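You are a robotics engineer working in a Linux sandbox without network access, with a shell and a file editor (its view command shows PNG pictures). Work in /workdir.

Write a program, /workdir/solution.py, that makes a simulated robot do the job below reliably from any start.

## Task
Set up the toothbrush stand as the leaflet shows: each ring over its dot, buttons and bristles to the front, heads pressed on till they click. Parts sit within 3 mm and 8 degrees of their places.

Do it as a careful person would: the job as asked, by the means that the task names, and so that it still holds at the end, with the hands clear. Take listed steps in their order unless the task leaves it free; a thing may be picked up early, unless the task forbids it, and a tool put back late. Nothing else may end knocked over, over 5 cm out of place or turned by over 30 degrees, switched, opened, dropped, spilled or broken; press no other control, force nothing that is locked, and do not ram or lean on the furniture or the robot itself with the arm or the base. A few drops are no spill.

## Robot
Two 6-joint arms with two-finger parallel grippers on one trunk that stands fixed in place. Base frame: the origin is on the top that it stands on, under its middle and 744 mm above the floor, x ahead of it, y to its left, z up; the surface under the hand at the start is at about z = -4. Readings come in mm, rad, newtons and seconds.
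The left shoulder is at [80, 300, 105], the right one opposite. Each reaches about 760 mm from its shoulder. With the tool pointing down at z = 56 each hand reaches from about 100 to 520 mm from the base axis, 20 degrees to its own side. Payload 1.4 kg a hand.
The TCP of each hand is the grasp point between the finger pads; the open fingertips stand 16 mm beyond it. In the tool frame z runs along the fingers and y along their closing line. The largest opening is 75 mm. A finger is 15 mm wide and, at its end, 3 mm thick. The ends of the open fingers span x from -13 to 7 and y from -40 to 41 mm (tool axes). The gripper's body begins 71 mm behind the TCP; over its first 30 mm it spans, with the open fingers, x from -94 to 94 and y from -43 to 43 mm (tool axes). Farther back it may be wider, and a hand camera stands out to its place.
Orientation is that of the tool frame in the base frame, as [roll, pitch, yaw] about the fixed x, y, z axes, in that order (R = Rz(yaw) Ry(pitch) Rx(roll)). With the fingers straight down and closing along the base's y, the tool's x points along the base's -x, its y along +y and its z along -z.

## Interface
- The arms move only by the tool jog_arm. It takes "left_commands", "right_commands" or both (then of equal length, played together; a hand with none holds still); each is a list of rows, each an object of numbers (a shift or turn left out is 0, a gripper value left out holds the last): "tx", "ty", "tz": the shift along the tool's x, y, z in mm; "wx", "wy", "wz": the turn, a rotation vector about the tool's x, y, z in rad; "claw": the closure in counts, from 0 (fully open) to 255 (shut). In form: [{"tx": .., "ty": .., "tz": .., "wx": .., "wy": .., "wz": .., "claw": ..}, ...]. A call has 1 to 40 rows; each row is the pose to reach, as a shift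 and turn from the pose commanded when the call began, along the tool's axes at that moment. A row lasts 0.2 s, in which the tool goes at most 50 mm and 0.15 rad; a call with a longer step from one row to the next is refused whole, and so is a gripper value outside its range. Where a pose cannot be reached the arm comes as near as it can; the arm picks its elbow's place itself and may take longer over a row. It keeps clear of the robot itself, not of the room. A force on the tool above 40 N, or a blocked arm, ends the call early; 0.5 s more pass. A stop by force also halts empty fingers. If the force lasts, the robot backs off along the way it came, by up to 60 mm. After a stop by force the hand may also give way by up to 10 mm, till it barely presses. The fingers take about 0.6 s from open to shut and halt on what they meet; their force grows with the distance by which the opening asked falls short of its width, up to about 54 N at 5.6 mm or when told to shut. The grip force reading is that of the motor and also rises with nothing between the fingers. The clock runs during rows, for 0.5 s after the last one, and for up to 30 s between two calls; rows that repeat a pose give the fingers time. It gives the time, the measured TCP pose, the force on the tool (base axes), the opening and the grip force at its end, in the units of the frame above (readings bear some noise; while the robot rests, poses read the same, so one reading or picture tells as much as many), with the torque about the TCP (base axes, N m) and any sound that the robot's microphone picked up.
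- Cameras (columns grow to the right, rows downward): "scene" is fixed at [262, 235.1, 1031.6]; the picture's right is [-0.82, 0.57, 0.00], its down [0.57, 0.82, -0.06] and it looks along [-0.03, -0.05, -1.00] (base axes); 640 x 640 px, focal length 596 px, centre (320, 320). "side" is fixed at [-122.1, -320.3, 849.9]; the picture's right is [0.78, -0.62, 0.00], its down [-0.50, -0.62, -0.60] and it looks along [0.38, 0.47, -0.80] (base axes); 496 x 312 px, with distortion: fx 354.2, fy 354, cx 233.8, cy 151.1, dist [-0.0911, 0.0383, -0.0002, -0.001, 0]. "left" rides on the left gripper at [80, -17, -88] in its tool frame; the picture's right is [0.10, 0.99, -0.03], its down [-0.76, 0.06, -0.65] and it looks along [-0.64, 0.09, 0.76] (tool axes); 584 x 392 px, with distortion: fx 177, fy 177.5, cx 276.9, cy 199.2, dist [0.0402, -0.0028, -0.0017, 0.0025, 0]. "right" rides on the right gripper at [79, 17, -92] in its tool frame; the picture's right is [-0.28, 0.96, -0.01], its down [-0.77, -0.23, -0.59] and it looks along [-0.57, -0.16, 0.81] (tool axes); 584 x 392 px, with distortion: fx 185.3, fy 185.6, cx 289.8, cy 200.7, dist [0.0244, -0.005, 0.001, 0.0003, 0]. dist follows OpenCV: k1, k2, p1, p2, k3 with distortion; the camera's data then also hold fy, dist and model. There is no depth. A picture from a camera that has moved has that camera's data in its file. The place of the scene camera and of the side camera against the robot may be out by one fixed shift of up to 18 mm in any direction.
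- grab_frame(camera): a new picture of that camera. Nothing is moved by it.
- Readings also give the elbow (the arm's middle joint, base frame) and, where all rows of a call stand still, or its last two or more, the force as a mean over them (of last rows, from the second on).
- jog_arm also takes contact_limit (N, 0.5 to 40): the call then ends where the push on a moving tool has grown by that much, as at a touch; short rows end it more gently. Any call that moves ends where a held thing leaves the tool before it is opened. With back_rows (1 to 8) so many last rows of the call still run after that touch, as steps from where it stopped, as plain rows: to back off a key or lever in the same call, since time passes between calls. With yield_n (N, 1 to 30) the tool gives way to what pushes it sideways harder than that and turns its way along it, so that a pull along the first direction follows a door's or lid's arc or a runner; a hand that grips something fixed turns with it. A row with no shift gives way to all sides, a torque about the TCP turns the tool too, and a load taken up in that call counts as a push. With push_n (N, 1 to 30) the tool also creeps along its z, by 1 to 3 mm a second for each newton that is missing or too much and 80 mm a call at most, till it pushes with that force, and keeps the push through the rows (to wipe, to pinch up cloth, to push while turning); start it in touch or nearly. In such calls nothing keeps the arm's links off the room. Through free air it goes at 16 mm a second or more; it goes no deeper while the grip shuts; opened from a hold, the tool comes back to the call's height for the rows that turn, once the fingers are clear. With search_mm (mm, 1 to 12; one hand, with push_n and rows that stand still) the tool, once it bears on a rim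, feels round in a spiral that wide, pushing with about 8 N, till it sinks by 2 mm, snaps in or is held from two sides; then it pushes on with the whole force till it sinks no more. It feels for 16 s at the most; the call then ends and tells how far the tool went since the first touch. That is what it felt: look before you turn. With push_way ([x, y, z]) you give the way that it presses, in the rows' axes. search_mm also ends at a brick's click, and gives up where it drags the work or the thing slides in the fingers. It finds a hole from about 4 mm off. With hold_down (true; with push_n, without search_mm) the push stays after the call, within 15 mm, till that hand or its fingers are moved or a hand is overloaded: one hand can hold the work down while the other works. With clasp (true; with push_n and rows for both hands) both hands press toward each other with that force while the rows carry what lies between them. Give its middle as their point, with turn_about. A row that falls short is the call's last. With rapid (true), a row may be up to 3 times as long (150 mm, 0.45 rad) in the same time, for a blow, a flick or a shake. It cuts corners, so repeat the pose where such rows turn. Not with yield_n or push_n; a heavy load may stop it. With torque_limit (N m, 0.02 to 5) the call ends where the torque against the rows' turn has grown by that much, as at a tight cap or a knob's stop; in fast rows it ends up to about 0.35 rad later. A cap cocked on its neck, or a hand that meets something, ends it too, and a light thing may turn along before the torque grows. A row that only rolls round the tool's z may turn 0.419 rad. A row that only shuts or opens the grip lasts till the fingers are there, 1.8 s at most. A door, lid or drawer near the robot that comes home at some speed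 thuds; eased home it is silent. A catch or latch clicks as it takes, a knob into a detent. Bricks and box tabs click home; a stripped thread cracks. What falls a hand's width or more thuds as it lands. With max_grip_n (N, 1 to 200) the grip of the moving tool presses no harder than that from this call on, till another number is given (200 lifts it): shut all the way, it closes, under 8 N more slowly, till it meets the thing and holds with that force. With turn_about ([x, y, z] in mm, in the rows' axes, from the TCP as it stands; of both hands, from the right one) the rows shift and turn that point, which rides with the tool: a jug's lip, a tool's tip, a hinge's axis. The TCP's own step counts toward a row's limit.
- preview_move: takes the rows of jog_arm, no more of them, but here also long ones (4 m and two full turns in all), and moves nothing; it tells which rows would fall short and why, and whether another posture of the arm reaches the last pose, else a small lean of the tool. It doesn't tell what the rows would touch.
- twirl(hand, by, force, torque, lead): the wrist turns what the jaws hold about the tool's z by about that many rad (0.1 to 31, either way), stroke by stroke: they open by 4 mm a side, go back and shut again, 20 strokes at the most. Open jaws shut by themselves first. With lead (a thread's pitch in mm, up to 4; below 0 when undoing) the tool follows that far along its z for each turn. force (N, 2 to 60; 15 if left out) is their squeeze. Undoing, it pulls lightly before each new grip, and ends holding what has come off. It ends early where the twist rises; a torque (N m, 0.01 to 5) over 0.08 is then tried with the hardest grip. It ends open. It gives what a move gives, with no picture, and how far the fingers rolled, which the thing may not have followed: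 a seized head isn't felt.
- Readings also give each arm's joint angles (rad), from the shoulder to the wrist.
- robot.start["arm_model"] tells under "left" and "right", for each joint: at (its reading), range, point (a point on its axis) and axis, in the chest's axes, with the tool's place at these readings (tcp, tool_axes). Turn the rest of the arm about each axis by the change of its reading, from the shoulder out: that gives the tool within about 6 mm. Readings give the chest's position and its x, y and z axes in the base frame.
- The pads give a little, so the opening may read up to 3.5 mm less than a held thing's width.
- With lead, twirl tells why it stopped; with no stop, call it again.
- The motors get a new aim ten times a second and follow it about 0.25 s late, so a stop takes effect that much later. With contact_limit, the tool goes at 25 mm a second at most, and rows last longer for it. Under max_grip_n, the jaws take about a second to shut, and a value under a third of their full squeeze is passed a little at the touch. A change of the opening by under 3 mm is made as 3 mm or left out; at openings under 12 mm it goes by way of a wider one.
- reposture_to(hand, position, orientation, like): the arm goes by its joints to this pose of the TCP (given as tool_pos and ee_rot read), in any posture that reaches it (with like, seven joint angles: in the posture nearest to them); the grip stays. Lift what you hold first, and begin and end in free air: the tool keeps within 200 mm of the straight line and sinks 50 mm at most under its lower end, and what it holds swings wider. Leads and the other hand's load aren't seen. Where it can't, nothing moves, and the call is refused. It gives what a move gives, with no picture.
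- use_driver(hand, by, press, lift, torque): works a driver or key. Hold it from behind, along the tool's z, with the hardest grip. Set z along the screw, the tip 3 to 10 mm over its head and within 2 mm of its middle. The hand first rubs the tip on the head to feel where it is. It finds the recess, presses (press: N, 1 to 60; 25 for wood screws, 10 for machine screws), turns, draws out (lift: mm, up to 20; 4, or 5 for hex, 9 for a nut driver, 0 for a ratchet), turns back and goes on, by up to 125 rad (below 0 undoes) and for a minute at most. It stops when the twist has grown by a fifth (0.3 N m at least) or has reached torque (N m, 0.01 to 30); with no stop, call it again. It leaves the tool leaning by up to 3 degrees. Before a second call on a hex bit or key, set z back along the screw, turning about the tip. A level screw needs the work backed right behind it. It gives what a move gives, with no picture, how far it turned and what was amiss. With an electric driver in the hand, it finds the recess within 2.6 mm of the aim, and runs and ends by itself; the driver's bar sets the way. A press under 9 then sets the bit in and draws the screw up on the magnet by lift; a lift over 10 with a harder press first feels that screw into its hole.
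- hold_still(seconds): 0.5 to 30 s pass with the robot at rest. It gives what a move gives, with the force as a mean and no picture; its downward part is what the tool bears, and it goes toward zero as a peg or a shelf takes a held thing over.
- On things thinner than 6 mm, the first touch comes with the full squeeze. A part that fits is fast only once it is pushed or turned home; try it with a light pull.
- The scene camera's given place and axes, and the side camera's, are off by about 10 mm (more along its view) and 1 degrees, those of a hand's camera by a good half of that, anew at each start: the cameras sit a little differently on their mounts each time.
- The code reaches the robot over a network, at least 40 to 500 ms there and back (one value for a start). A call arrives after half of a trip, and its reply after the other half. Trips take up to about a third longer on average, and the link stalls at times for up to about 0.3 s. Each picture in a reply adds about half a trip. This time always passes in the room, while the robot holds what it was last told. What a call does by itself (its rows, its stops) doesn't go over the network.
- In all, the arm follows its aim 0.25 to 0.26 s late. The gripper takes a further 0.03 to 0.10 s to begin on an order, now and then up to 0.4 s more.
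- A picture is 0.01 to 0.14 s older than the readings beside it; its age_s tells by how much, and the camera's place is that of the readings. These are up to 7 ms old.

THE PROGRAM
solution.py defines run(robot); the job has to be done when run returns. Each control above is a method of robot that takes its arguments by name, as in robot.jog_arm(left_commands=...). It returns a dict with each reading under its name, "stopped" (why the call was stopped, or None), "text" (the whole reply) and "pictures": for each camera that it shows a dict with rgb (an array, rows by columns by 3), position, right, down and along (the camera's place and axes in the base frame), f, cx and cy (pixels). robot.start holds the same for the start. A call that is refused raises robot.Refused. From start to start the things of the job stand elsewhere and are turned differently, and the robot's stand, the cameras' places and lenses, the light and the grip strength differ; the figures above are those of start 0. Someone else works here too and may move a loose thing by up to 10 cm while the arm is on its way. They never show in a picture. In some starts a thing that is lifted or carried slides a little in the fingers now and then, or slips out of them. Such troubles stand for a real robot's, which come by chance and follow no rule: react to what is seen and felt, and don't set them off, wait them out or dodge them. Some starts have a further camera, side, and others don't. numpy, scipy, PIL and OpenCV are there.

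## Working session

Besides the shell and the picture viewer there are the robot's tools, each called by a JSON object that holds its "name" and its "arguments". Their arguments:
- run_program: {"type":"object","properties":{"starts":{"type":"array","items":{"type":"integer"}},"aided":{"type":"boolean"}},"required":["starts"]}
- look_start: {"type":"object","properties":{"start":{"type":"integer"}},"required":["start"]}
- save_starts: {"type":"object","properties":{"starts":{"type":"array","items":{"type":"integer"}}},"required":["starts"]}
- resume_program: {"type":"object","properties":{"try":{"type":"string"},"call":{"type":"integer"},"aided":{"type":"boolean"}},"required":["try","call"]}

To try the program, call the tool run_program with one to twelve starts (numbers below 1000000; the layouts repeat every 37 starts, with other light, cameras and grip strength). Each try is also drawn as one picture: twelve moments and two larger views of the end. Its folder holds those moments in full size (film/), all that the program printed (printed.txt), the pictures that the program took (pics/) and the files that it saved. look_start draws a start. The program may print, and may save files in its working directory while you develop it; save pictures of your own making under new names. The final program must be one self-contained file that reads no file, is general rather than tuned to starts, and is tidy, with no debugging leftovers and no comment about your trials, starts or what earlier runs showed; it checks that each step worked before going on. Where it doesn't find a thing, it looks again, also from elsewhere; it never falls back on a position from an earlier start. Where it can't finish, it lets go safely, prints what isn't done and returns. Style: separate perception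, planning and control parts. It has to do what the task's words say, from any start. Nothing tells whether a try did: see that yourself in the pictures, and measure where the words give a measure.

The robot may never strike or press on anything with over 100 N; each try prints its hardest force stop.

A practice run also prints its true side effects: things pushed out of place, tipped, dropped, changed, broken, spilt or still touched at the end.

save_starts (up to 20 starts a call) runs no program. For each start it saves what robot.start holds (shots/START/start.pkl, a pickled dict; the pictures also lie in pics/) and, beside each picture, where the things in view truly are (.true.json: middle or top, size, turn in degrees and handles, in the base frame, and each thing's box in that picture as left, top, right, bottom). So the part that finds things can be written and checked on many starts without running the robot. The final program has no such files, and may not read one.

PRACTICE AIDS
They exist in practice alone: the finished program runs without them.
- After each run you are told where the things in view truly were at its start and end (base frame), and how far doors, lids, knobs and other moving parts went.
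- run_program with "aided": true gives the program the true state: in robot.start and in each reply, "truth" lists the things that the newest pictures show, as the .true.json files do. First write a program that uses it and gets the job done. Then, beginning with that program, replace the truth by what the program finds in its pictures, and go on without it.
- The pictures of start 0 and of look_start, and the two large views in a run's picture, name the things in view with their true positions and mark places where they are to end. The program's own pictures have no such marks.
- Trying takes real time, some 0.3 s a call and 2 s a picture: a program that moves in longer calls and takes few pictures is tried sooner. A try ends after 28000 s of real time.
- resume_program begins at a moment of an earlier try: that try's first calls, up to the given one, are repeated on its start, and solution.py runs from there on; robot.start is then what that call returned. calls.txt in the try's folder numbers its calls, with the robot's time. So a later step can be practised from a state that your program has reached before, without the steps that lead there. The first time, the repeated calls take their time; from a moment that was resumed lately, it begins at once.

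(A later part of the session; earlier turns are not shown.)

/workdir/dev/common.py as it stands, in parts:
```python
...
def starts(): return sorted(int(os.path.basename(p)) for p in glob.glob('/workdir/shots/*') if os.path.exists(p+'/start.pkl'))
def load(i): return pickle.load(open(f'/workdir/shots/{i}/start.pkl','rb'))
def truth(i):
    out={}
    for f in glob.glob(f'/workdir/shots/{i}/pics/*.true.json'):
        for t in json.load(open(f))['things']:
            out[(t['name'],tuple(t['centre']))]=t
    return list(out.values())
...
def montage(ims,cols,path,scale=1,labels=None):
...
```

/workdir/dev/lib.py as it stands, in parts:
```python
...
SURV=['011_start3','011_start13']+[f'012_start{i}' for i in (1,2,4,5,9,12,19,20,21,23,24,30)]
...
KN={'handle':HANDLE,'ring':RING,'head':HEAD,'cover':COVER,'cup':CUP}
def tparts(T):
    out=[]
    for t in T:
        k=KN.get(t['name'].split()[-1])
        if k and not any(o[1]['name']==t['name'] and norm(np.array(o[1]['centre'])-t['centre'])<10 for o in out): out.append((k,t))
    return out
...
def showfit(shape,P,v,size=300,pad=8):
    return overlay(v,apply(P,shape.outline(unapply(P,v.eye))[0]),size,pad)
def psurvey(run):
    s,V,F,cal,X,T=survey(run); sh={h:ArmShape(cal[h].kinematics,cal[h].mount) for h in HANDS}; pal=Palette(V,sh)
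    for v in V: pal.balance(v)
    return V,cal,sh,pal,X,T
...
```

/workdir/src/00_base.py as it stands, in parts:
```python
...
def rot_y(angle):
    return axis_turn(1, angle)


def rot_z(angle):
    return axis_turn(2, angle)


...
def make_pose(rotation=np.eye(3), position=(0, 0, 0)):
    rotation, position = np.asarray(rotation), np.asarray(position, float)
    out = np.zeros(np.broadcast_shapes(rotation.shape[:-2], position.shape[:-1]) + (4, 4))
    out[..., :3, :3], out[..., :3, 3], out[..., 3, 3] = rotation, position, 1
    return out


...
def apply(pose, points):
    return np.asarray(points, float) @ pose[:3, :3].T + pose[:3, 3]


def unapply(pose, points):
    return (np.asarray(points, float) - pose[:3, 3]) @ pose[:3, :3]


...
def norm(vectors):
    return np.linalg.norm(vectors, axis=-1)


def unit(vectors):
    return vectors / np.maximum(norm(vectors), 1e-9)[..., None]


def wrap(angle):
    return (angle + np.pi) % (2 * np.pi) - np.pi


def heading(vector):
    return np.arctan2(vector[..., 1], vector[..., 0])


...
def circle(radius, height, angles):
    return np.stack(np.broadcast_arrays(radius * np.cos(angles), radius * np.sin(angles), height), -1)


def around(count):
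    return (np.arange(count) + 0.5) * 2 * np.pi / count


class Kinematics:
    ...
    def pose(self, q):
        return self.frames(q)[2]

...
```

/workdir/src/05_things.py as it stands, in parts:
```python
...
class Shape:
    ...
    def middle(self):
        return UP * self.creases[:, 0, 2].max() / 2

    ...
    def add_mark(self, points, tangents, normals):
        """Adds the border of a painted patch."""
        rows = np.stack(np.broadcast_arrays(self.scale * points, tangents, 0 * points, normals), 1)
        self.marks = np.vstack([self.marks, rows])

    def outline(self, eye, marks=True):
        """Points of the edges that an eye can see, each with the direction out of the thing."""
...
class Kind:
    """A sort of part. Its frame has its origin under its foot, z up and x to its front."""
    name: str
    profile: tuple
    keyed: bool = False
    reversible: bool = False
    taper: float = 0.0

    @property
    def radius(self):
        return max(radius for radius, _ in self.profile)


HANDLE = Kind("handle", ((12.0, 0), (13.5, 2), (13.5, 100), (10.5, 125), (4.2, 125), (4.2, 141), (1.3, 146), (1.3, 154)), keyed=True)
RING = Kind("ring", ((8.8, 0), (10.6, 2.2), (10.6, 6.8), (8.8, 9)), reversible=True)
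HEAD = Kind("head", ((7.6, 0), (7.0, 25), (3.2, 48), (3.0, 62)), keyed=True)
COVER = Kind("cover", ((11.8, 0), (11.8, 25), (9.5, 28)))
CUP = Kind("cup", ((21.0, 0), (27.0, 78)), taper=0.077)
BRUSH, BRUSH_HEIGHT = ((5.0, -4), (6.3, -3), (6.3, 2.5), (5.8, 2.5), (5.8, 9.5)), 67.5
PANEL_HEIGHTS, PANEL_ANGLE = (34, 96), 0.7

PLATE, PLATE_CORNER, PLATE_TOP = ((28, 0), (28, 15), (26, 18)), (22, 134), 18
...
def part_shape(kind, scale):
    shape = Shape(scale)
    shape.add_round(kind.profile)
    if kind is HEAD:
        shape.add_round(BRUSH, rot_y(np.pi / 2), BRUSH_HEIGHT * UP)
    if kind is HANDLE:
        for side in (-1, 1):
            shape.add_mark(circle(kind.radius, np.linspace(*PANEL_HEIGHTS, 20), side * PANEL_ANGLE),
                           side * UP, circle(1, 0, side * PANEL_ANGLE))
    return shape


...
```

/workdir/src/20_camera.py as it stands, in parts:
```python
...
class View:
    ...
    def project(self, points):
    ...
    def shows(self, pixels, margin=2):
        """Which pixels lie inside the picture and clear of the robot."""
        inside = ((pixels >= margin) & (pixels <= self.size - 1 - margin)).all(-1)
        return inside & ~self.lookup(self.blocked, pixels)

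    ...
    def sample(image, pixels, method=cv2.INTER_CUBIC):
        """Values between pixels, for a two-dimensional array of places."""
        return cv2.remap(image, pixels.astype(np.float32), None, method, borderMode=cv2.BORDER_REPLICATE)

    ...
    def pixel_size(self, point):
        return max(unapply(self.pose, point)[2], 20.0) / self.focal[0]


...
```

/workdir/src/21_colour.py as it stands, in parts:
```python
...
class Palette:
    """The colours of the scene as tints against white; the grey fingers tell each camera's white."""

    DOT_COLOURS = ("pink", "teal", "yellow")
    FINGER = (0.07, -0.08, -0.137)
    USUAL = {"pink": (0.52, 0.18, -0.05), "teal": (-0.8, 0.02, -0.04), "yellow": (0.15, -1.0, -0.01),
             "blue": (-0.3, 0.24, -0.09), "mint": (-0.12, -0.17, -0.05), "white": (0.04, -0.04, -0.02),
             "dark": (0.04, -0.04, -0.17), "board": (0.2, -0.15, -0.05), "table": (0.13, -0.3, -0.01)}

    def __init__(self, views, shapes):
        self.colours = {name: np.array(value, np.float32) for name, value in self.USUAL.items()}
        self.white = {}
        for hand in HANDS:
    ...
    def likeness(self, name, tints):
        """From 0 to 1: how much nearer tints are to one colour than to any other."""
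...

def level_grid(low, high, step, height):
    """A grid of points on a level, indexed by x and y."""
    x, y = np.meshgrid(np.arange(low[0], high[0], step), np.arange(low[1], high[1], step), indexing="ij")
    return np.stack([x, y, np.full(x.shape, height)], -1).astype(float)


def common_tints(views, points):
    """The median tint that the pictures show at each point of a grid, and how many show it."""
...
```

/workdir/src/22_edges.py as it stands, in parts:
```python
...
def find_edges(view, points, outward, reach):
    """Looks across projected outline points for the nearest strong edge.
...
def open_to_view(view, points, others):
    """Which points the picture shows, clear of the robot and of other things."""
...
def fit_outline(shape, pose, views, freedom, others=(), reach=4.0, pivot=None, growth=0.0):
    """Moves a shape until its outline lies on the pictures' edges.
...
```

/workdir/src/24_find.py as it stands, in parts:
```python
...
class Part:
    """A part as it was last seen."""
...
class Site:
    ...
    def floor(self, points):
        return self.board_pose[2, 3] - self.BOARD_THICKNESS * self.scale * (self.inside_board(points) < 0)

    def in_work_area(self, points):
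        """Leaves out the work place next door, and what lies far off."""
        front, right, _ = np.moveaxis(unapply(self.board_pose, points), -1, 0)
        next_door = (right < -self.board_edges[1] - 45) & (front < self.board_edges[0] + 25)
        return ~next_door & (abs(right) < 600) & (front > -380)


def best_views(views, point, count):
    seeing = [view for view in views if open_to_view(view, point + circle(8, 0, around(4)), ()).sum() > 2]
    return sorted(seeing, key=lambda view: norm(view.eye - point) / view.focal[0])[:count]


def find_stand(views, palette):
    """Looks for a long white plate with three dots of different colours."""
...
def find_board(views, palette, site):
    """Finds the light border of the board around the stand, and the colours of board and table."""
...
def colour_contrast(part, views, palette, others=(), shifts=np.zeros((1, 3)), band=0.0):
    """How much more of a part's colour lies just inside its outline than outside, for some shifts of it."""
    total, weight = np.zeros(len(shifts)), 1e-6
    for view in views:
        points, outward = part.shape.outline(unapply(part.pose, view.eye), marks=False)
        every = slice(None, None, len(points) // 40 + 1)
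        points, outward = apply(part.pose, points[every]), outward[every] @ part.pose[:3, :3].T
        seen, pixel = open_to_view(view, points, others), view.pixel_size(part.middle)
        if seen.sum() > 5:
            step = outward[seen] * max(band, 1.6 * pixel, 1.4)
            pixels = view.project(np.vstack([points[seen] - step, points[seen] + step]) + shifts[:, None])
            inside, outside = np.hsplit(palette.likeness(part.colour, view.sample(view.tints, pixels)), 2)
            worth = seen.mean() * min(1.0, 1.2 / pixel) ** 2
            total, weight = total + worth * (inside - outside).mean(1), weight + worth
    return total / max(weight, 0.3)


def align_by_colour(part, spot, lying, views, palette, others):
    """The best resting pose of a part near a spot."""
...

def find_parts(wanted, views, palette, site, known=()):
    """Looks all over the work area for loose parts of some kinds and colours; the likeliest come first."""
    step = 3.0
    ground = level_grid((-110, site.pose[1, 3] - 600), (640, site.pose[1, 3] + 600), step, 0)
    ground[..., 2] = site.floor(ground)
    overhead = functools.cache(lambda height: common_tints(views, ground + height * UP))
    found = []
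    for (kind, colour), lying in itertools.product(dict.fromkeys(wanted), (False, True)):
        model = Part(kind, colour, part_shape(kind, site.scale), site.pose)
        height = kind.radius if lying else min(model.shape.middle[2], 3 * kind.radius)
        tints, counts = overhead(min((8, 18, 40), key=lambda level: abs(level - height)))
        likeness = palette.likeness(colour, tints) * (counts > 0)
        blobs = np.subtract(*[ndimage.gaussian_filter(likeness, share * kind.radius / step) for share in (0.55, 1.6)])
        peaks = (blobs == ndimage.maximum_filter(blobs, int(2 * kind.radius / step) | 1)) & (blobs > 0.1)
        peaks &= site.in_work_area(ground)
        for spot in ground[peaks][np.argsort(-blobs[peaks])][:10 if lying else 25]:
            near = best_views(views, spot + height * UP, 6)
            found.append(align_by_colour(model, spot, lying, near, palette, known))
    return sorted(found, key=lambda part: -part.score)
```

View /workdir/pics/a.png

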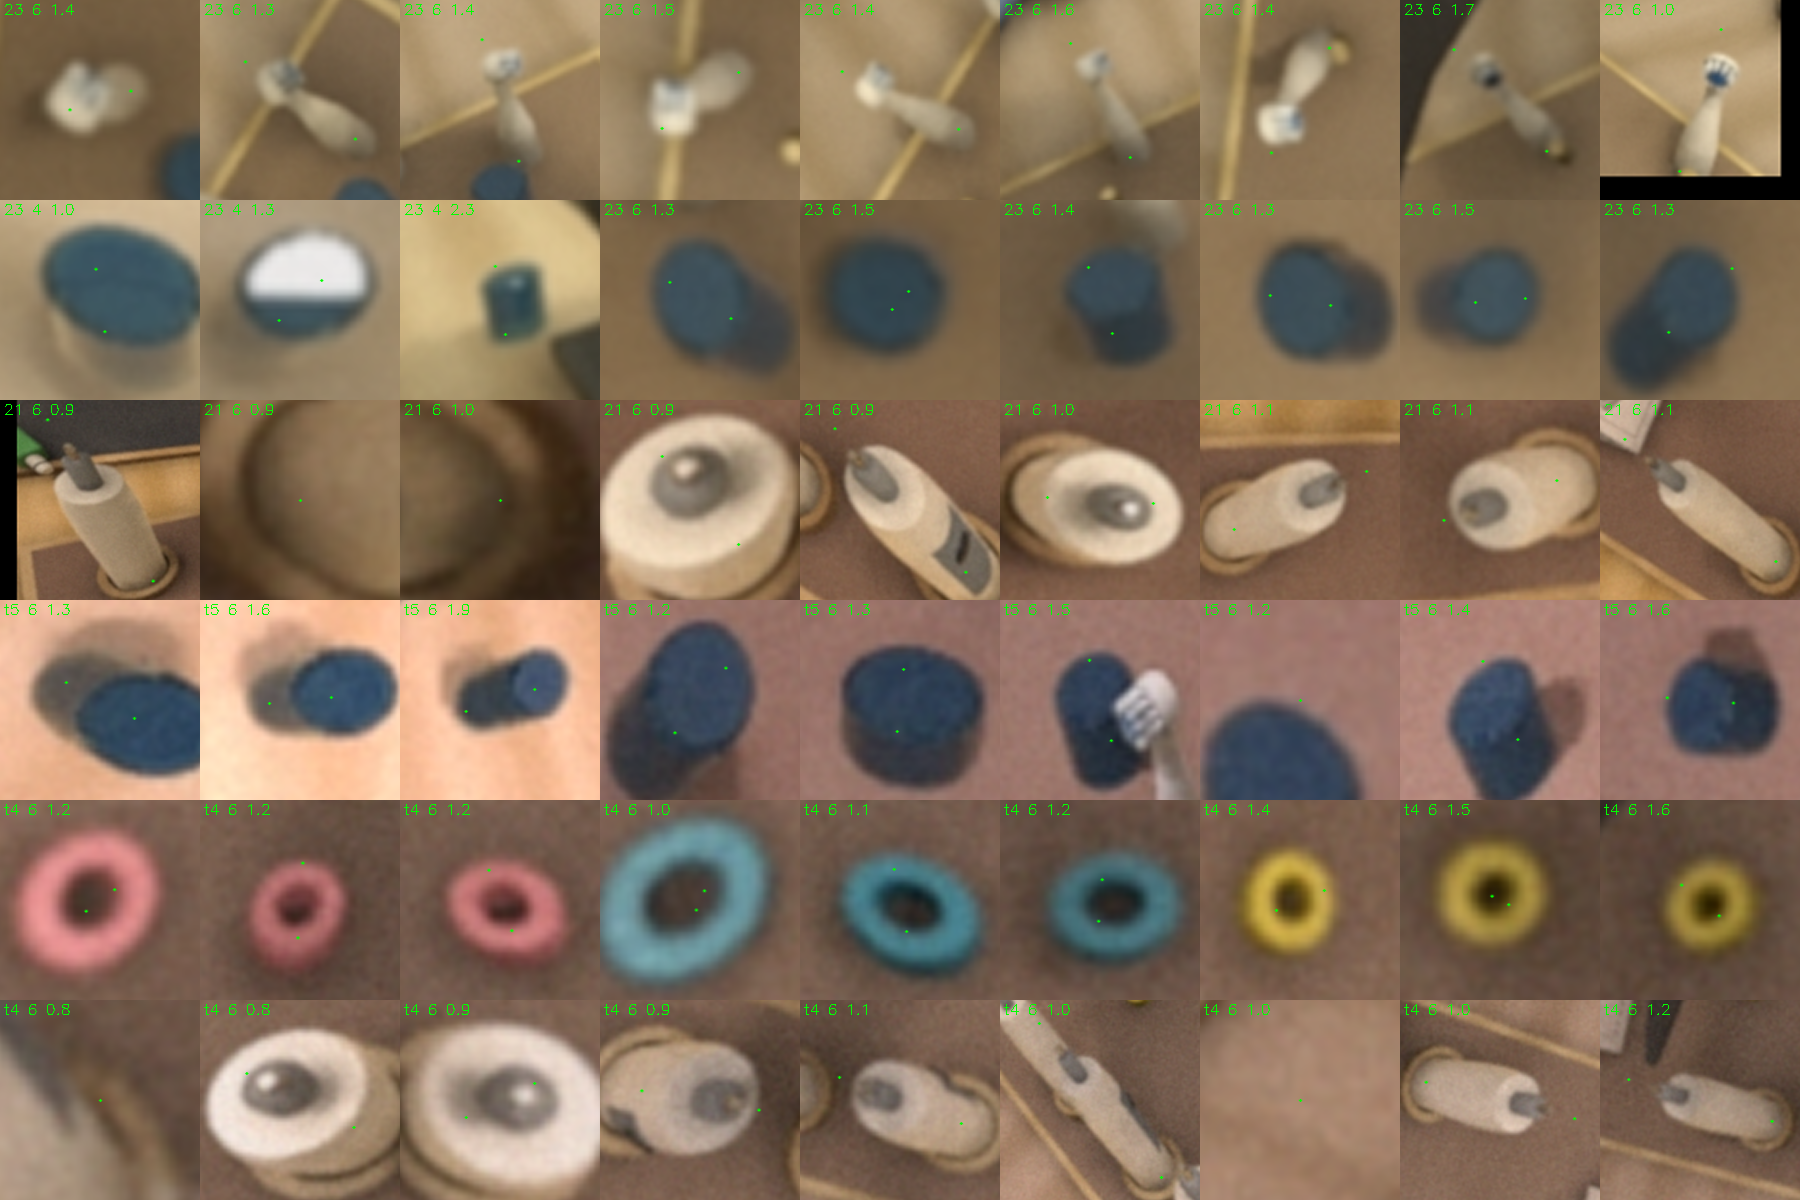

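```bash
cd /workdir && python - <<'E'
p='/workdir/src/21_colour.py'; s=open(p).read()
s=s.replace('''

def level_grid(''','''
    def contrast(self, name, inside, outside):
        """From 0 to 1: how well the step from a background to a patch leads toward a colour."""
        step, way = ((tints - outside) * self.STRESS for tints in (inside, self.colours[name]))
        length = (way ** 2).sum(-1) + 0.003
        progress = (step * way).sum(-1) / length
        stray = ((step - progress[..., None] * way) ** 2 / self.STRESS).sum(-1) / (0.002 + 0.12 * length * progress ** 2)
        return np.clip(np.minimum(progress / 0.5, 2.6 - progress), 0, 1) * np.exp(-0.5 * stray)


def level_grid(''').replace('''    FINGER = (''','''    STRESS = np.array([1, 1, 2.5], np.float32)
    FINGER = (''')
open(p,'w').write(s)
p='/workdir/src/24_find.py'; s=open(p).read()
s=s.replace('''            inside, outside = np.hsplit(palette.likeness(part.colour, view.sample(view.tints, pixels)), 2)
            worth = seen.mean() * min(1.0, 1.2 / pixel) ** 2
            total, weight = total + worth * (inside - outside).mean(1), weight + worth
''','''            contrast = palette.contrast(part.colour, *np.hsplit(view.sample(view.tints, pixels), 2))
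            one_sided = norm(contrast @ (outward[seen] - outward[seen].mean(0))) / seen.sum()
            worth = seen.mean() * min(1.0, 1.2 / pixel) ** 2
            total, weight = total + worth * (contrast.mean(1) - 0.7 * one_sided), weight + worth
''')
i=s.index("def find_parts(")
s=s[:i]+'''def resting_freedom(part, shift=3.0):
    """The likely errors of a part that rests on the floor."""
    freedom = np.diag([shift, shift, 0.7, 0, 0, 0.3 * (part.lying or part.kind.keyed)])
    if part.lying:
        freedom[3:, 3] = 0.3 * part.kind.keyed * part.pose[:3, 2]
        freedom[3:, 4] = 0.02 * np.cross(UP, part.pose[:3, 2])
    return freedom


def sharpen(part, views, palette, others, freedom, reach=3.0):
    """A part fitted to the edges in some pictures, and scored by its edges and its colour."""
    fit = fit_outline(part.shape, part.pose, views, freedom, others, reach)
    part = replace(part, pose=fit.pose)
    part.score = np.sqrt(max(colour_contrast(part, views, palette, others)[0], 0) * max(fit.support - 0.25, 0) / 0.75)
    part.dbg = (colour_contrast(part, views, palette, others)[0], fit.support)
    return part


def find_parts(wanted, views, palette, site, known=()):
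    """Looks all over the work area for loose parts of some kinds and colours; the likeliest come first."""
    step = 3.0
    ground = level_grid((-110, site.pose[1, 3] - 600), (640, site.pose[1, 3] + 600), step, 0)
    ground[..., 2] = site.floor(ground)
    overhead = functools.cache(lambda height: common_tints(views, ground + height * UP))
    found = []
    for (kind, colour), lying in itertools.product(dict.fromkeys(wanted), (False, True)):
        model = Part(kind, colour, part_shape(kind, site.scale), site.pose)
        height = 1.3 * kind.radius if lying else kind.plainest
        tints, counts = overhead(min((8, 24, 64, 110), key=lambda level: abs(level - height)))
        patch, around_it = (cv2.GaussianBlur(tints, (0, 0), share * kind.radius / step) for share in (0.4, 2.0))
        blobs = palette.contrast(colour, patch, around_it) * (counts > 0)
        blobs = cv2.GaussianBlur(blobs.astype(np.float32), (0, 0), 0.5 * kind.radius / step)
        blobs -= cv2.GaussianBlur(blobs, (0, 0), 2.0 * kind.radius / step)
        peaks = (blobs == ndimage.maximum_filter(blobs, int(2 * kind.radius / step) | 1)) & (blobs > 0.1)
        peaks &= site.in_work_area(ground) & ~site.under_stand(ground)
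        guesses = []
        for rank, spot in enumerate(ground[peaks][np.argsort(-blobs[peaks])][:10 if lying else 40]):
            near = best_views(views, spot + 0.6 * height * UP, 8)
            guesses.append((align_by_colour(model, spot, lying, near, palette, known), near, rank))
        for guess, near, rank in sorted(guesses, key=lambda row: -row[0].score)[:8]:
            if guess.score > 0.15:
                found.append(sharpen(guess, near, palette, known, resting_freedom(guess)))
                found[-1].rank = rank
    return sorted(found, key=lambda part: -part.score)
'''
s=s.replace('''    def in_work_area(''','''    def under_stand(self, points):
        return (abs(unapply(self.pose, points)[..., :2]) < self.scale * np.add(PLATE_CORNER, PLATE[0][0] - 3)).all(-1)

    def in_work_area(''')
open(p,'w').write(s)
p='/workdir/src/05_things.py'; s=open(p).read()
s=s.replace("    keyed: bool = False\n","    plainest: float\n    keyed: bool = False\n")
s=s.replace("(1.3, 154)), keyed","(1.3, 154)), 110, keyed").replace("(8.8, 9)), rev","(8.8, 9)), 8, rev").replace("(3.0, 62)), keyed","(3.0, 62)), 66, keyed").replace("((11.8, 0), (11.8, 25), (9.5, 28)))","((11.8, 0), (11.8, 26.5), (11.0, 28)), 26)").replace("(27.0, 78)), taper","(27.0, 78)), 60, taper")
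s=s.replace('''    if kind is HANDLE:
''','''    for radius, height, facing in CIRCLE_MARKS.get(kind, ()):
        angles = around(int(10 + 2 * radius))
        shape.add_mark(circle(radius, height, angles), circle(facing, 0, angles + np.pi / 2), facing * UP)
    if kind is HANDLE:
''').replace("PANEL_HEIGHTS, PANEL_ANGLE =","CIRCLE_MARKS = {RING: ((5.3, 9, 1), (5.3, 0, -1)), COVER: ((11.5, 27.3, 1), (11.5, 27.3, -1)), CUP: ((25.2, 78, 1),)}\nPANEL_HEIGHTS, PANEL_ANGLE =")
open(p,'w').write(s)
E
cd dev && cat > t27.py <<'E'
from lib import *
import time
W=[(HANDLE,'white')]*3+[(RING,c) for c in Palette.DOT_COLOURS]+[(HEAD,'white')]*3+[(COVER,'blue')]*3+[(CUP,'mint')]*2
for r in SURV[int(sys.argv[1])::2]:
    V,cal,sh,pal,X,T=psurvey(r); t0=time.time(); site=find_stand(V,pal); t1=time.time(); find_board(V,pal,site)
    F=find_parts(W,V,pal,site)
    TP=tparts(T); o=r[-2:]+' %.0fs'%(time.time()-t1)
    for k in KN.values():
        good=[];rk=[]
        for kk,t in TP:
            if kk is k:
                c=[p for p in F if p.kind is k and norm(p.middle-t['centre'])<11]; f=lambda l:max([p.score for p in c if p.lying==l]+[0]); l=30<t['tilt']<150; good.append('%d/%d'%(100*f(l),100*f(not l))+'L'*l); rk+=[min([p.rank for p in c if p.lying==l]+[99])]
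        bad=[p for p in F if p.kind is k and min(norm(p.middle[:2]-t['centre'][:2])-kk.radius for kk,t in TP)>10]
        o+=f" | {k.name} {' '.join(good)} r{max(rk)}"+(" (%d %d,%d)"%(100*bad[0].score,*unapply(site.pose,bad[0].middle)[:2]) if bad else '')
    print(o)
E
export OMP_NUM_THREADS=1; python t27.py 0 > o0.txt 2>&1 & python t27.py 1 > o1.txt 2>&1; wait; cat o0.txt o1.txt
python - <<'E'
from common import *
for i in starts():
    for t in truth(i):
        if t.get('tilt',0)>0 and t['name'].endswith(('handle','ring','head','cover','cup')): print(i,t['name'],t['centre'],t['tilt'],t['foot_top_z'])
E
```

```text
t3 17s | handle 58/0 66/0 71/0 r2 (29 -245,72) | ring 69/47 92/49 76/32 r0 (31 -363,361) | head 70/0 78/0 75/0 r2 (43 -238,111) | cover 76/28 87/48 88/55 r2 (28 -10,465) | cup 81/0L 82/0 r1 (33 434,52)
t1 16s | handle 51/0 63/0 66/0 r2 (33 -235,-148) | ring 76/40 82/34 82/32 r0 | head 64/0 75/0 71/0 r2 (32 447,315) | cover 72/39 79/48 80/52 r2 (34 -8,461) | cup 0/0 70/0 r99 (17 395,83)
t4 15s | handle 63/0 65/0 65/0 r2 (27 -228,-238) | ring 79/39 80/40 71/49 r0 | head 61/0 61/0 67/0 r2 (36 -220,115) | cover 66/50 62/29 78/44 r2 (34 3,464) | cup 65/0 61/0 r1 (28 378,-5)
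t9 18s | handle 65/0 71/0 75/0 r2 (27 -243,-85) | ring 69/38 86/55 92/48 r0 (28 37,499) | head 65/0 65/0 80/0 r2 (43 -220,125) | cover 80/38 74/39 81/52 r2 (31 -7,461) | cup 72/0 61/0 r1 (12 -241,34)
19 17s | handle 70/0 76/0 72/0 r2 (25 -237,-248) | ring 84/40 95/49 87/54 r0 | head 69/0 75/0 80/0 r2 (38 -59,297) | cover 87/41L 84/51 87/37 r2 (37 69,522) | cup 77/0 83/0 r1 (24 371,-28)
21 20s | handle 44/0 57/0 63/0 r3 (41 436,228) | ring 68/28 90/40 82/37 r0 (17 -362,-355) | head 75/0 83/0 86/0 r2 (43 -225,130) | cover 84/51 75/40 87/59 r2 (38 -97,440) | cup 63/0 78/0 r1 (14 -275,4)
24 19s | handle 55/0 61/0 68/0 r2 (35 -241,-154) | ring 35/33 92/36 73/47 r0 | head 65/0 71/0 77/0 r2 (43 -235,-243) | cover 68/36 63/46 50/42 r2 (41 59,520) | cup 49/0 78/0 r1 (0 -270,-58)
13 14s | handle 44/0 56/0 65/0 r3 (28 104,73) | ring 74/36 79/35 65/36 r0 | head 50/0 60/0 72/0 r2 (54 -14,348) | cover 56/42 62/0 61/55 r2 (34 52,580) | cup 67/0 59/0 r1 (14 -287,-7)
t2 16s | handle 66/0 60/0 68/0 r2 (20 -238,-179) | ring 79/39 93/44 76/56 r0 | head 48/0 66/0 70/0 r2 (37 -232,-218) | cover 63/22 78/33 82/45 r2 (35 71,521) | cup 54/0 67/0 r1 (16 -288,0)
t5 17s | handle 59/0 68/0 72/0 r8 (38 375,255) | ring 86/52 90/0 87/50 r0 | head 61/0 61/0 75/0 r2 (51 380,249) | cover 60/41 76/37 86/55 r2 (45 -4,463) | cup 78/0 74/0 r1 (19 -315,152)
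12 15s | handle 56/0 64/0 65/0 r2 (30 -25,-363) | ring 62/31 90/38 67/33 r0 | head 66/0 75/0 76/0 r2 (44 -220,119) | cover 75/28 68/42 81/44 r2 (39 -2,463) | cup 69/0 71/0 r1 (17 -266,-5)
20 19s | handle 66/0 70/0 72/0 r3 (23 -308,-270) | ring 69/42 93/49 86/45 r0 (32 27,497) | head 73/0 74/0 82/0 r2 (40 -238,-240) | cover 79/63 75/37 80/49 r2 (43 63,520) | cup 78/0 82/0 r1 (19 385,-302)
23 16s | handle 58/0 66/0 61/0 r2 (16 -237,-231) | ring 65/27 91/44 66/35 r0 | head 52/0 46/0 45/0 r2 (32 -230,-216) | cover 38/19 52/42 74/44 r2 (35 71,523) | cup 68/0 73/0 r1 (11 -279,-10)
30 19s | handle 65/0 68/0 65/0 r2 (26 372,178) | ring 72/47 87/45 72/44 r0 | head 69/0 66/0 73/0 r3 (44 -231,-234) | cover 86/29L 74/33 84/46 r2 (39 64,522) | cup 79/0 74/0 r1 (18 -294,1)
3 mint rinsing cup [202.0, 328.0, 23.0] 86 [-10.0, 55.0]
19 brush cover [163.0, -306.0, 1.0] 90 [-12.0, 14.0]
30 brush cover [152.0, -228.0, 10.0] 89 [-2.0, 21.0]
40 mint rinsing cup [202.0, 328.0, 23.0] 86 [-10.0, 55.0]
```

```bash
cd /workdir/dev && cat > t28.py <<'E'
from lib import *
ims=[];L=[]
for r,w,n in (('012_start24',[(RING,c) for c in Palette.DOT_COLOURS],3),('012_start23',[(COVER,'blue')],3),('012_start24',[(CUP,'mint')],2),('012_start21',[(HANDLE,'white')],3),('012_start2',[(HEAD,'white')],3),('012_start24',[(COVER,'blue')],3)):
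    V,cal,sh,pal,X,T=psurvey(r); site=find_stand(V,pal); find_board(V,pal,site); F=[p for p in find_parts(w,V,pal,site) if not p.lying]; p=F[n-1]; print(r,p,p.dbg,{k:v for k,v in pal.colours.items() if k in(p.colour,'board','table')})
    B=best_views(V,p.middle,8)
    for v in (B+B+B)[:8]:
        ims.append(showfit(p.shape,p.pose,v,200)); L.append('%s %.2f'%(v.name,colour_contrast(p,[v],pal)[0]))
montage(ims,8,'a.png',labels=L)
E
python t28.py
```

```text
012_start24 pink ring (np.float64(0.23000423619004426), np.float64(0.6629973781673522)) {'pink': array([ 0.38,  0.12, -0.04], dtype=float32), 'board': array([ 0.19, -0.23, -0.06], dtype=float32), 'table': array([ 0.2 , -0.17, -0.04], dtype=float32)}
012_start23 blue cover (np.float64(0.4592802492511932), np.float64(0.4873469877367426)) {'blue': array([-0.3 ,  0.24, -0.09], dtype=float32), 'board': array([ 0.17, -0.23, -0.05], dtype=float32), 'table': array([ 0.12, -0.18, -0.02], dtype=float32)}
012_start24 mint cup (np.float64(0.7601828733134369), np.float64(0.49640168188759964)) {'mint': array([-0.12, -0.17, -0.05], dtype=float32), 'board': array([ 0.19, -0.23, -0.06], dtype=float32), 'table': array([ 0.2 , -0.17, -0.04], dtype=float32)}
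012_start21 white handle (np.float64(0.41002937828045866), np.float64(0.6048879447678518)) {'white': array([ 0.04, -0.04, -0.02], dtype=float32), 'board': array([ 0.2 , -0.16, -0.07], dtype=float32), 'table': array([ 0.17, -0.4 , -0.03], dtype=float32)}
012_start2 white head (np.float64(0.605029879754886), np.float64(0.5462862713788115)) {'white': array([ 0.04, -0.04, -0.02], dtype=float32), 'board': array([ 0.18, -0.06, -0.05], dtype=float32), 'table': array([ 0.18, -0.13, -0.02], dtype=float32)}
012_start24 blue cover (np.float64(0.5098099480869732), np.float64(0.6285642994122768)) {'blue': array([-0.3 ,  0.24, -0.09], dtype=float32), 'board': array([ 0.19, -0.23, -0.06], dtype=float32), 'table': array([ 0.2 , -0.17, -0.04], dtype=float32)}
```

View /workdir/pics/a.png

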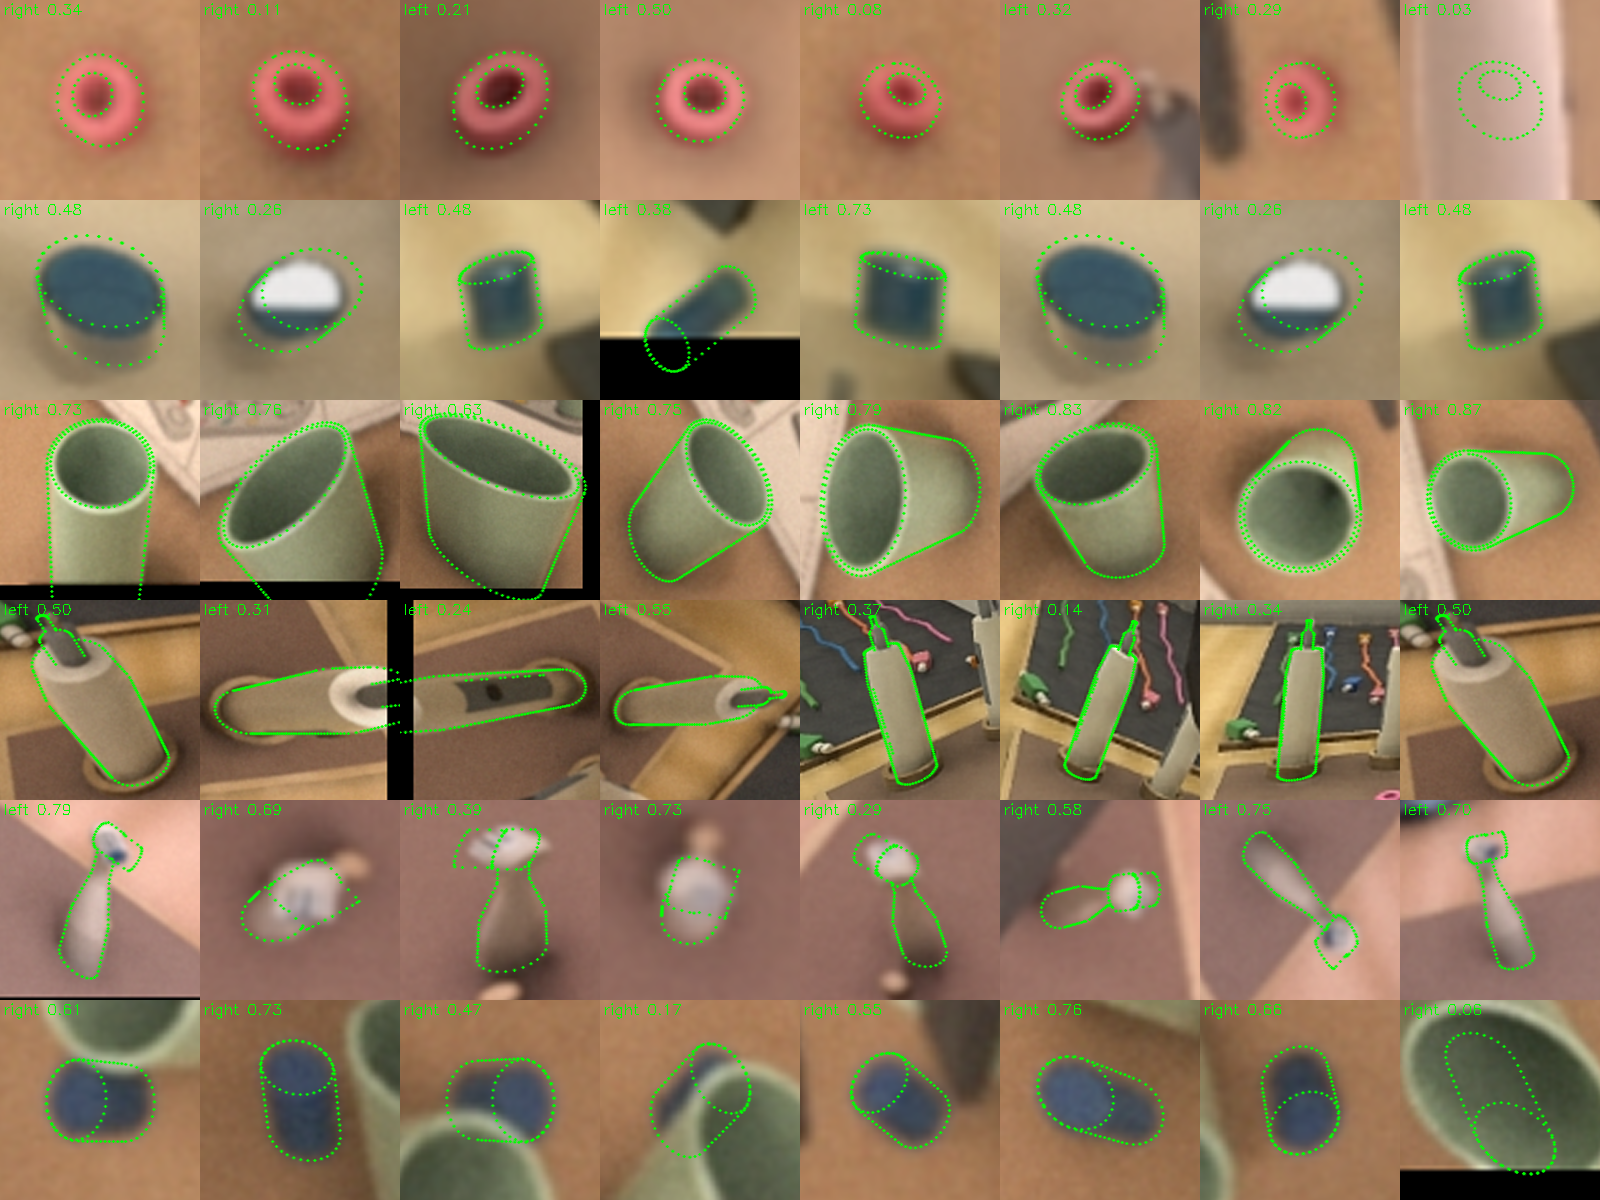

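```bash
cd /workdir && python - <<'E'
p='/workdir/src/21_colour.py'; s=open(p).read()
i=s.index("    def contrast("); j=s.index("def level_grid(")
s=s[:i]+'''    def contrast(self, name, inside, outside):
        """From 0 to 1: how well the step from a background to a patch leads toward a colour.

        The colour may be seen in plain light, or in shade and tinged by the board.
        """
        step, best = (inside - outside) * self.STRESS, 0
        for light in (0, self.colours["board"] * np.float32([0.6, 0.6, 0.7])):
            way = (self.colours[name] + light - outside) * self.STRESS
            length = (way ** 2).sum(-1) + 0.003
            progress = (step * way).sum(-1) / length
            stray = ((step - progress[..., None] * way) ** 2 / self.STRESS).sum(-1)
            straight = np.exp(-0.5 * stray / (0.002 + 0.12 * length * progress ** 2))
            best = np.maximum(best, np.clip(np.minimum(progress / 0.5, 2.6 - progress), 0, 1) * straight)
        return best


'''+s[j:]
open(p,'w').write(s)
p='/workdir/src/24_find.py'; s=open(p).read()
s=s.replace('''def resting_freedom(''','''def turned_on_axis(part, angle):
    return replace(part, pose=part.pose @ make_pose(rot_z(angle)))


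def face_forward(part, views, others):
    """A handle or head turned about its axis to where its dark panel or its blue bristles show."""
    angles, scale = around(72), part.shape.scale
    if part.kind is HANDLE:
        marked = circle(HANDLE.radius, np.linspace(55, 90, 5)[:, None], angles)
        plain = circle(HANDLE.radius - 1, np.linspace(106, 114, 5)[:, None], angles)
    else:
        marked = circle(np.linspace(5, 8.5, 5)[:, None], BRUSH_HEIGHT, angles)
        plain = circle(np.linspace(-2.5, -0.5, 5)[:, None], BRUSH_HEIGHT, angles)
    points = apply(part.pose, scale * np.vstack([marked, plain]))
    total, weight = np.zeros(72), np.full(72, 0.1)
    for view in views:
        step = np.subtract(*view.sample(view.tints, view.project(points)).reshape(2, 5, 72, 3).mean(1))
        worth = open_to_view(view, points[2], others) * open_to_view(view, points[7], others) / view.pixel_size(points[2, 0]) ** 2
        if part.kind is HANDLE:
            facing = (unit(view.eye - points[2]) * (circle(1, 0, angles) @ part.pose[:3, :3].T)).sum(1)
            worth, sign = worth * np.maximum(facing - 0.12, 0), np.clip(step @ [-2, 2, -10] - 0.6, -0.4, 0.4)
        else:
            sign = step @ [-1, 1, 0]
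        total, weight = total + worth * sign, weight + worth
    return turned_on_axis(part, angles[ndimage.gaussian_filter1d(total / weight, 5, mode="wrap").argmax()])


def follow_bristles(part, views):
    """A head turned a little, so that its brush runs along the stripes between the tufts."""
    turns = np.linspace(-0.35, 0.35, 71)
    strength = np.zeros(len(turns))
    for view in views:
        sight = unit(unapply(part.pose, view.eye) - part.shape.scale * BRUSH_HEIGHT * UP)
        stripes = circle(5.0, np.linspace(3.6, 7.8, 6)[:, None], np.arctan2(sight[1], -sight[2]) + np.linspace(-1, 1, 25))
        stripes = part.shape.scale * (stripes @ rot_y(np.pi / 2).T + BRUSH_HEIGHT * UP).reshape(-1, 3)
        middle = stripes.mean(0)
        points = apply(part.pose, middle + (stripes - middle) @ rot_z(-turns))
        grey = view.sample(view.levels, view.project(points))[..., 0].reshape(len(turns), 6, 25)
        strength += (np.diff(grey.mean(1)) ** 2).mean(1) * (1 - sight[0] ** 2)
    part = turned_on_axis(part, turns[ndimage.gaussian_filter1d(strength, 5).argmax()])
    part.dbg = strength.max()
    return part


def resting_freedom(''')
s=s.replace('''                found.append(sharpen(guess, near''','''                if kind.keyed:
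                    guess = face_forward(sharpen(guess, near, palette, known, resting_freedom(guess)), views, known)
                found.append(sharpen(guess, near''')
open(p,'w').write(s)
E
cd dev && cat > t29.py <<'E'
from lib import *
out=[]
for r in SURV:
    V,cal,sh,pal,X,T=psurvey(r); site=find_stand(V,pal); find_board(V,pal,site); st=[t for t in T if t['name'].endswith('stand')][0]; off=site.pose[:3,3]-np.r_[st['centre'][:2],st['foot_top_z'][0]]
    PP=[(Part(k,{'cup':'mint','cover':'blue','ring':t['name'].split()[0]}.get(k.name,'white'),part_shape(k,site.scale),make_pose(site.pose[:3,:3],off+(t['centre'][:2]+[t['foot_top_z'][0]]))),t) for k,t in tparts(T) if t['tilt']<5]
    o=r[-2:]
    for p,t in sorted(PP,key=lambda a:a[0].kind.name):
        oth=[q for q,_ in PP if q is not p]; B=best_views(V,p.middle,8); e=lambda p:np.degrees(wrap(heading(p.pose[:3,0])-np.radians(t['yaw']-90)))
        p=sharpen(p,B,pal,oth,resting_freedom(p))
        if p.kind.keyed:
            p=face_forward(p,V,oth); o+=' | %d'%e(p); p=sharpen(p,B,pal,oth,resting_freedom(p)); o+=' %d'%e(p)
            if p.kind is HEAD: q=follow_bristles(p,B[:4]); o+=' %d[%d]'%(e(q),q.dbg)
        out.append((r,p.kind.name,p.pose,site.scale))
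    print(o)
pickle.dump(out,open('fits.pkl','wb'))
E
python t29.py
```

```text
t3 | 31 32 | 0 2 | -1 3 | -8 -2 0[2811] | -1 1 0[1351] | -5 -6 -2[499]
13 | -7 5 | -8 3 | 5 2 | 19 0 -19[11] | 12 5 25[1] | -10 -8 -4[7]
t1 | -2 1 | -60 -72 | 34 34 | -1 -2 0[1074] | -3 0 0[258] | -2 1 -2[107]
t2 | 1 -3 | -2 -4 | -12 -12 | -2 2 -3[27] | -4 -2 -5[21] | -4 -2 -10[12]
t4 | -1 -5 | 0 3 | 33 32 | 0 3 0[260] | 0 0 1[664] | 0 1 1[299]
t5 | 0 -3 | -33 -6 | -52 -52 | 2 -2 1[393] | -7 -4 1[673] | -1 1 -1[112]
t9 | 6 -1 | 36 36 | -6 -3 | -12 -6 0[211] | 7 2 -1[238] | -3 0 -4[95]
12 | 1 -4 | 1 5 | -12 -4 | -7 -3 0[508] | -4 -1 -1[318] | -2 0 -2[77]
19 | -2 -3 | -3 -3 | 9 9 | -7 -9 1[718] | 0 -3 -1[318] | -6 -3 0[446]
20 | 4 2 | -1 -3 | -7 -4 | 11 -5 1[411] | -1 -1 -2[397] | 0 0 -1[634]
21 | -1 3 | 2 4 | 18 18 | 6 1 0[2153] | -1 -3 0[532] | -2 0 0[321]
23 | 10 -3 | 5 -3 | -1 3 | 0 11 -8[21] | -26 -16 -36[15] | 1 0 0[20]
24 | -3 -3 | 6 -1 | -1 3 | -8 -9 3[22] | -2 -3 -1[53] | -5 -4 1[13]
30 | 8 -2 | -20 -20 | -1 -3 | 1 0 -2[269] | -3 1 0[113] | 0 0 0[54]
```

```bash
cd /workdir/dev && cat > t30.py <<'E'
from lib import *
from collections import defaultdict
R=defaultdict(list); fits=pickle.load(open('fits.pkl','rb'))
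for r in SURV:
    V,cal,sh,pal,X,T=psurvey(r)
    PP=[Part(KN[n],'',part_shape(KN[n],sc),P) for rr,n,P,sc in fits if rr==r]
    for p in PP:
        oth=[q for q in PP if q is not p]; B=[v for v in best_views(V,p.middle,8)]
        fr=resting_freedom(p); p.pose=fit_outline(p.shape,p.pose,B,fr,oth,2).pose
        for v in B:
            ps=v.pixel_size(p.middle)
            if ps>1.3: continue
            pts,out=p.shape.outline(unapply(p.pose,v.eye)); W=apply(p.pose,pts); O=out@p.pose[:3,:3].T; s=open_to_view(v,W,oth)
            if s.sum()<5: continue
            off,ac,w=find_edges(v,W[s],O[s],2); g=((v.project(W[s]+.1*O[s])-v.project(W[s]))*ac).sum(1)*10
            for q,o,e,ww in zip(pts[s]/p.shape.scale,out[s],off/g,w):
                if ww<.3: continue
                rad=norm(q[:2]); key=(p.kind.name,)
                if p.kind is HEAD and q[2]>60.5 and (rad>3.2 or q[2]>62.1): key+=('brush',round(q[0]/2)*2,round(o[0]*1.4))
                elif p.kind is HANDLE and abs(abs(heading(q))-PANEL_ANGLE)<1e-4: key+=('panel',); e=e/max(abs(o@np.cross(UP,unit(q*[1,1,0]))),.3)
                else: key+=('z',round(q[2]/(8 if p.kind in(HANDLE,CUP) else 6 if p.kind is HEAD else 3))*(8 if p.kind in(HANDLE,CUP) else 6 if p.kind is HEAD else 3),round(o[2]*1.2),'m'*int(any(abs(rad-m[0])+abs(q[2]-m[1])<.01 for m in CIRCLE_MARKS.get(p.kind,()))))
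                R[key].append(e)
last=None
for k in sorted(R):
    if len(R[k])>60:
        if k[0]!=last: print('\n'+k[0]); last=k[0]
        print(','.join(map(str,k[1:])),'%.2f'%np.median(R[k]),end=' | ')
E
python t30.py
```

```text
cover
z,0,-1, -0.76 | z,0,0, -0.39 | z,3,0, -0.30 | z,6,0, -0.25 | z,9,0, -0.17 | z,12,0, -0.28 | z,15,0, -0.34 | z,18,0, -0.42 | z,21,0, -0.43 | z,24,0, -0.23 | z,27,-1,m 0.23 | z,27,0, -0.13 | z,27,0,m 0.11 | z,27,1, -0.28 | z,27,1,m -0.29 | 
cup
z,0,-1, 0.56 | z,0,0, 0.42 | z,8,0, 0.47 | z,16,0, 0.47 | z,24,0, 0.48 | z,32,0, 0.46 | z,40,0, 0.41 | z,48,0, 0.44 | z,56,0, 0.37 | z,64,0, 0.14 | z,72,0, 0.01 | z,80,-1,m -0.19 | z,80,0, 0.05 | z,80,0,m -0.60 | z,80,1, -0.54 | z,80,1,m -0.10 | 
handle
panel -0.05 | z,0,-1, -0.02 | z,0,0, 0.10 | z,8,0, 0.19 | z,16,0, 0.06 | z,24,0, -0.01 | z,32,0, 0.07 | z,40,0, 0.14 | z,48,0, 0.14 | z,56,0, 0.23 | z,64,0, 0.19 | z,72,0, 0.18 | z,80,0, 0.19 | z,88,0, 0.07 | z,96,0, -0.13 | z,104,0, 0.13 | z,112,0, 0.35 | z,120,0, 0.43 | z,128,0, 0.31 | z,128,1, 0.20 | z,136,0, 0.16 | z,144,0, 0.19 | z,144,1, 0.60 | z,152,0, -0.08 | z,152,1, -0.45 | 
head
brush,-4,-1 0.07 | brush,-2,0 -0.01 | brush,0,0 0.04 | brush,2,-1 0.29 | brush,2,0 -0.40 | brush,2,1 -0.30 | brush,4,0 -0.15 | brush,6,0 -0.14 | brush,8,0 -0.26 | brush,10,0 -0.60 | brush,10,1 -0.97 | z,0,-1, 0.25 | z,0,0, 0.07 | z,6,0, 0.10 | z,12,0, 0.20 | z,18,0, 0.22 | z,24,0, -0.00 | z,30,0, -0.11 | z,36,0, -0.02 | z,42,0, 0.08 | z,48,0, 0.36 | z,54,0, 0.24 | 
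ring
z,3,-1, 0.48 | z,3,0, -0.45 | z,6,0, -0.08 | z,6,1, 0.23 | z,9,-1,m 0.03 | z,9,0,m -0.30 | z,9,1, 0.49 | z,9,1,m -0.48 | 
```

```bash
cd /workdir && python - <<'E'
p='/workdir/src/05_things.py'; s=open(p).read()
s=s.replace("((12.0, 0), (13.5, 2), (13.5, 100), (10.5, 125), (4.2, 125), (4.2, 141), (1.3, 146), (1.3, 154))","((12.0, 0), (13.6, 2), (13.6, 98), (11.0, 125), (4.3, 125), (4.3, 142), (1.3, 147),\n                         (1.3, 153.5))")
s=s.replace("((8.8, 0), (10.6, 2.2), (10.6, 6.8), (8.8, 9))","((9.3, 0), (10.4, 1.2), (10.4, 7.8), (9.3, 9))").replace("(5.3, 9, 1), (5.3, 0, -1)","(5.1, 9, 1), (5.1, 0, -1)")
s=s.replace("((7.6, 0), (7.0, 25), (3.2, 48), (3.0, 62))","((7.7, 0), (7.4, 22), (3.5, 47), (3.3, 62))").replace("(6.3, 2.5), (5.8, 2.5), (5.8, 9.5)","(6.3, 2.1), (5.6, 2.1), (5.6, 8.8)")
s=s.replace("((11.8, 0), (11.8, 26.5), (11.0, 28))","((11.6, 0), (11.6, 26.8), (11.0, 27.8))").replace("((21.0, 0), (27.0, 78))","((21.6, 0), (27.1, 77.5))").replace("(25.2, 78, 1)","(24.9, 77.5, 1)").replace("0.077","0.071")
open(p,'w').write(s)
E
cd dev; cat > t31.py <<'E'
from lib import *
fits=pickle.load(open('fits.pkl','rb')); C=[]
for r in SURV[:8]:
    V,cal,sh,pal,X,T=psurvey(r)
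    for rr,n,P,sc in fits:
        if rr==r and n=='handle':
            t=min(tparts(T),key=lambda a:norm(a[1]['centre'][:2]-P[:2,3]))[1]; P=make_pose(rot_z(np.radians(t['yaw']-90)),P[:3,3])
            for v in V:
                c=apply(P,[13,0,70]); d=unit(unapply(P,v.eye)-[0,0,70])
                if v.shows(v.project(c),30) and d[0]>.3 and unapply(v.pose,c)[2]>0:
                    a,z=np.meshgrid(np.radians(np.arange(-80,80,1)),np.arange(115,15,-.3)); im=v.colours(v.project(apply(P,sc*circle(13.6,z,a)))).clip(0,255).astype(np.uint8); im[::5,[40,80,120]]=(0,255,0); im[[50,283],::5]=(0,255,0)
                    C.append((v.pixel_size(c),im,'az%d el%d'%(np.degrees(heading(d)),np.degrees(np.arcsin(d[2]))),heading(d)))
C=sorted(sorted(C,key=lambda a:a[0])[:22],key=lambda a:a[3]); montage([c[1] for c in C],11,'a.png',labels=[c[2] for c in C])
E
python t31.py
```

```text
(no output)
```

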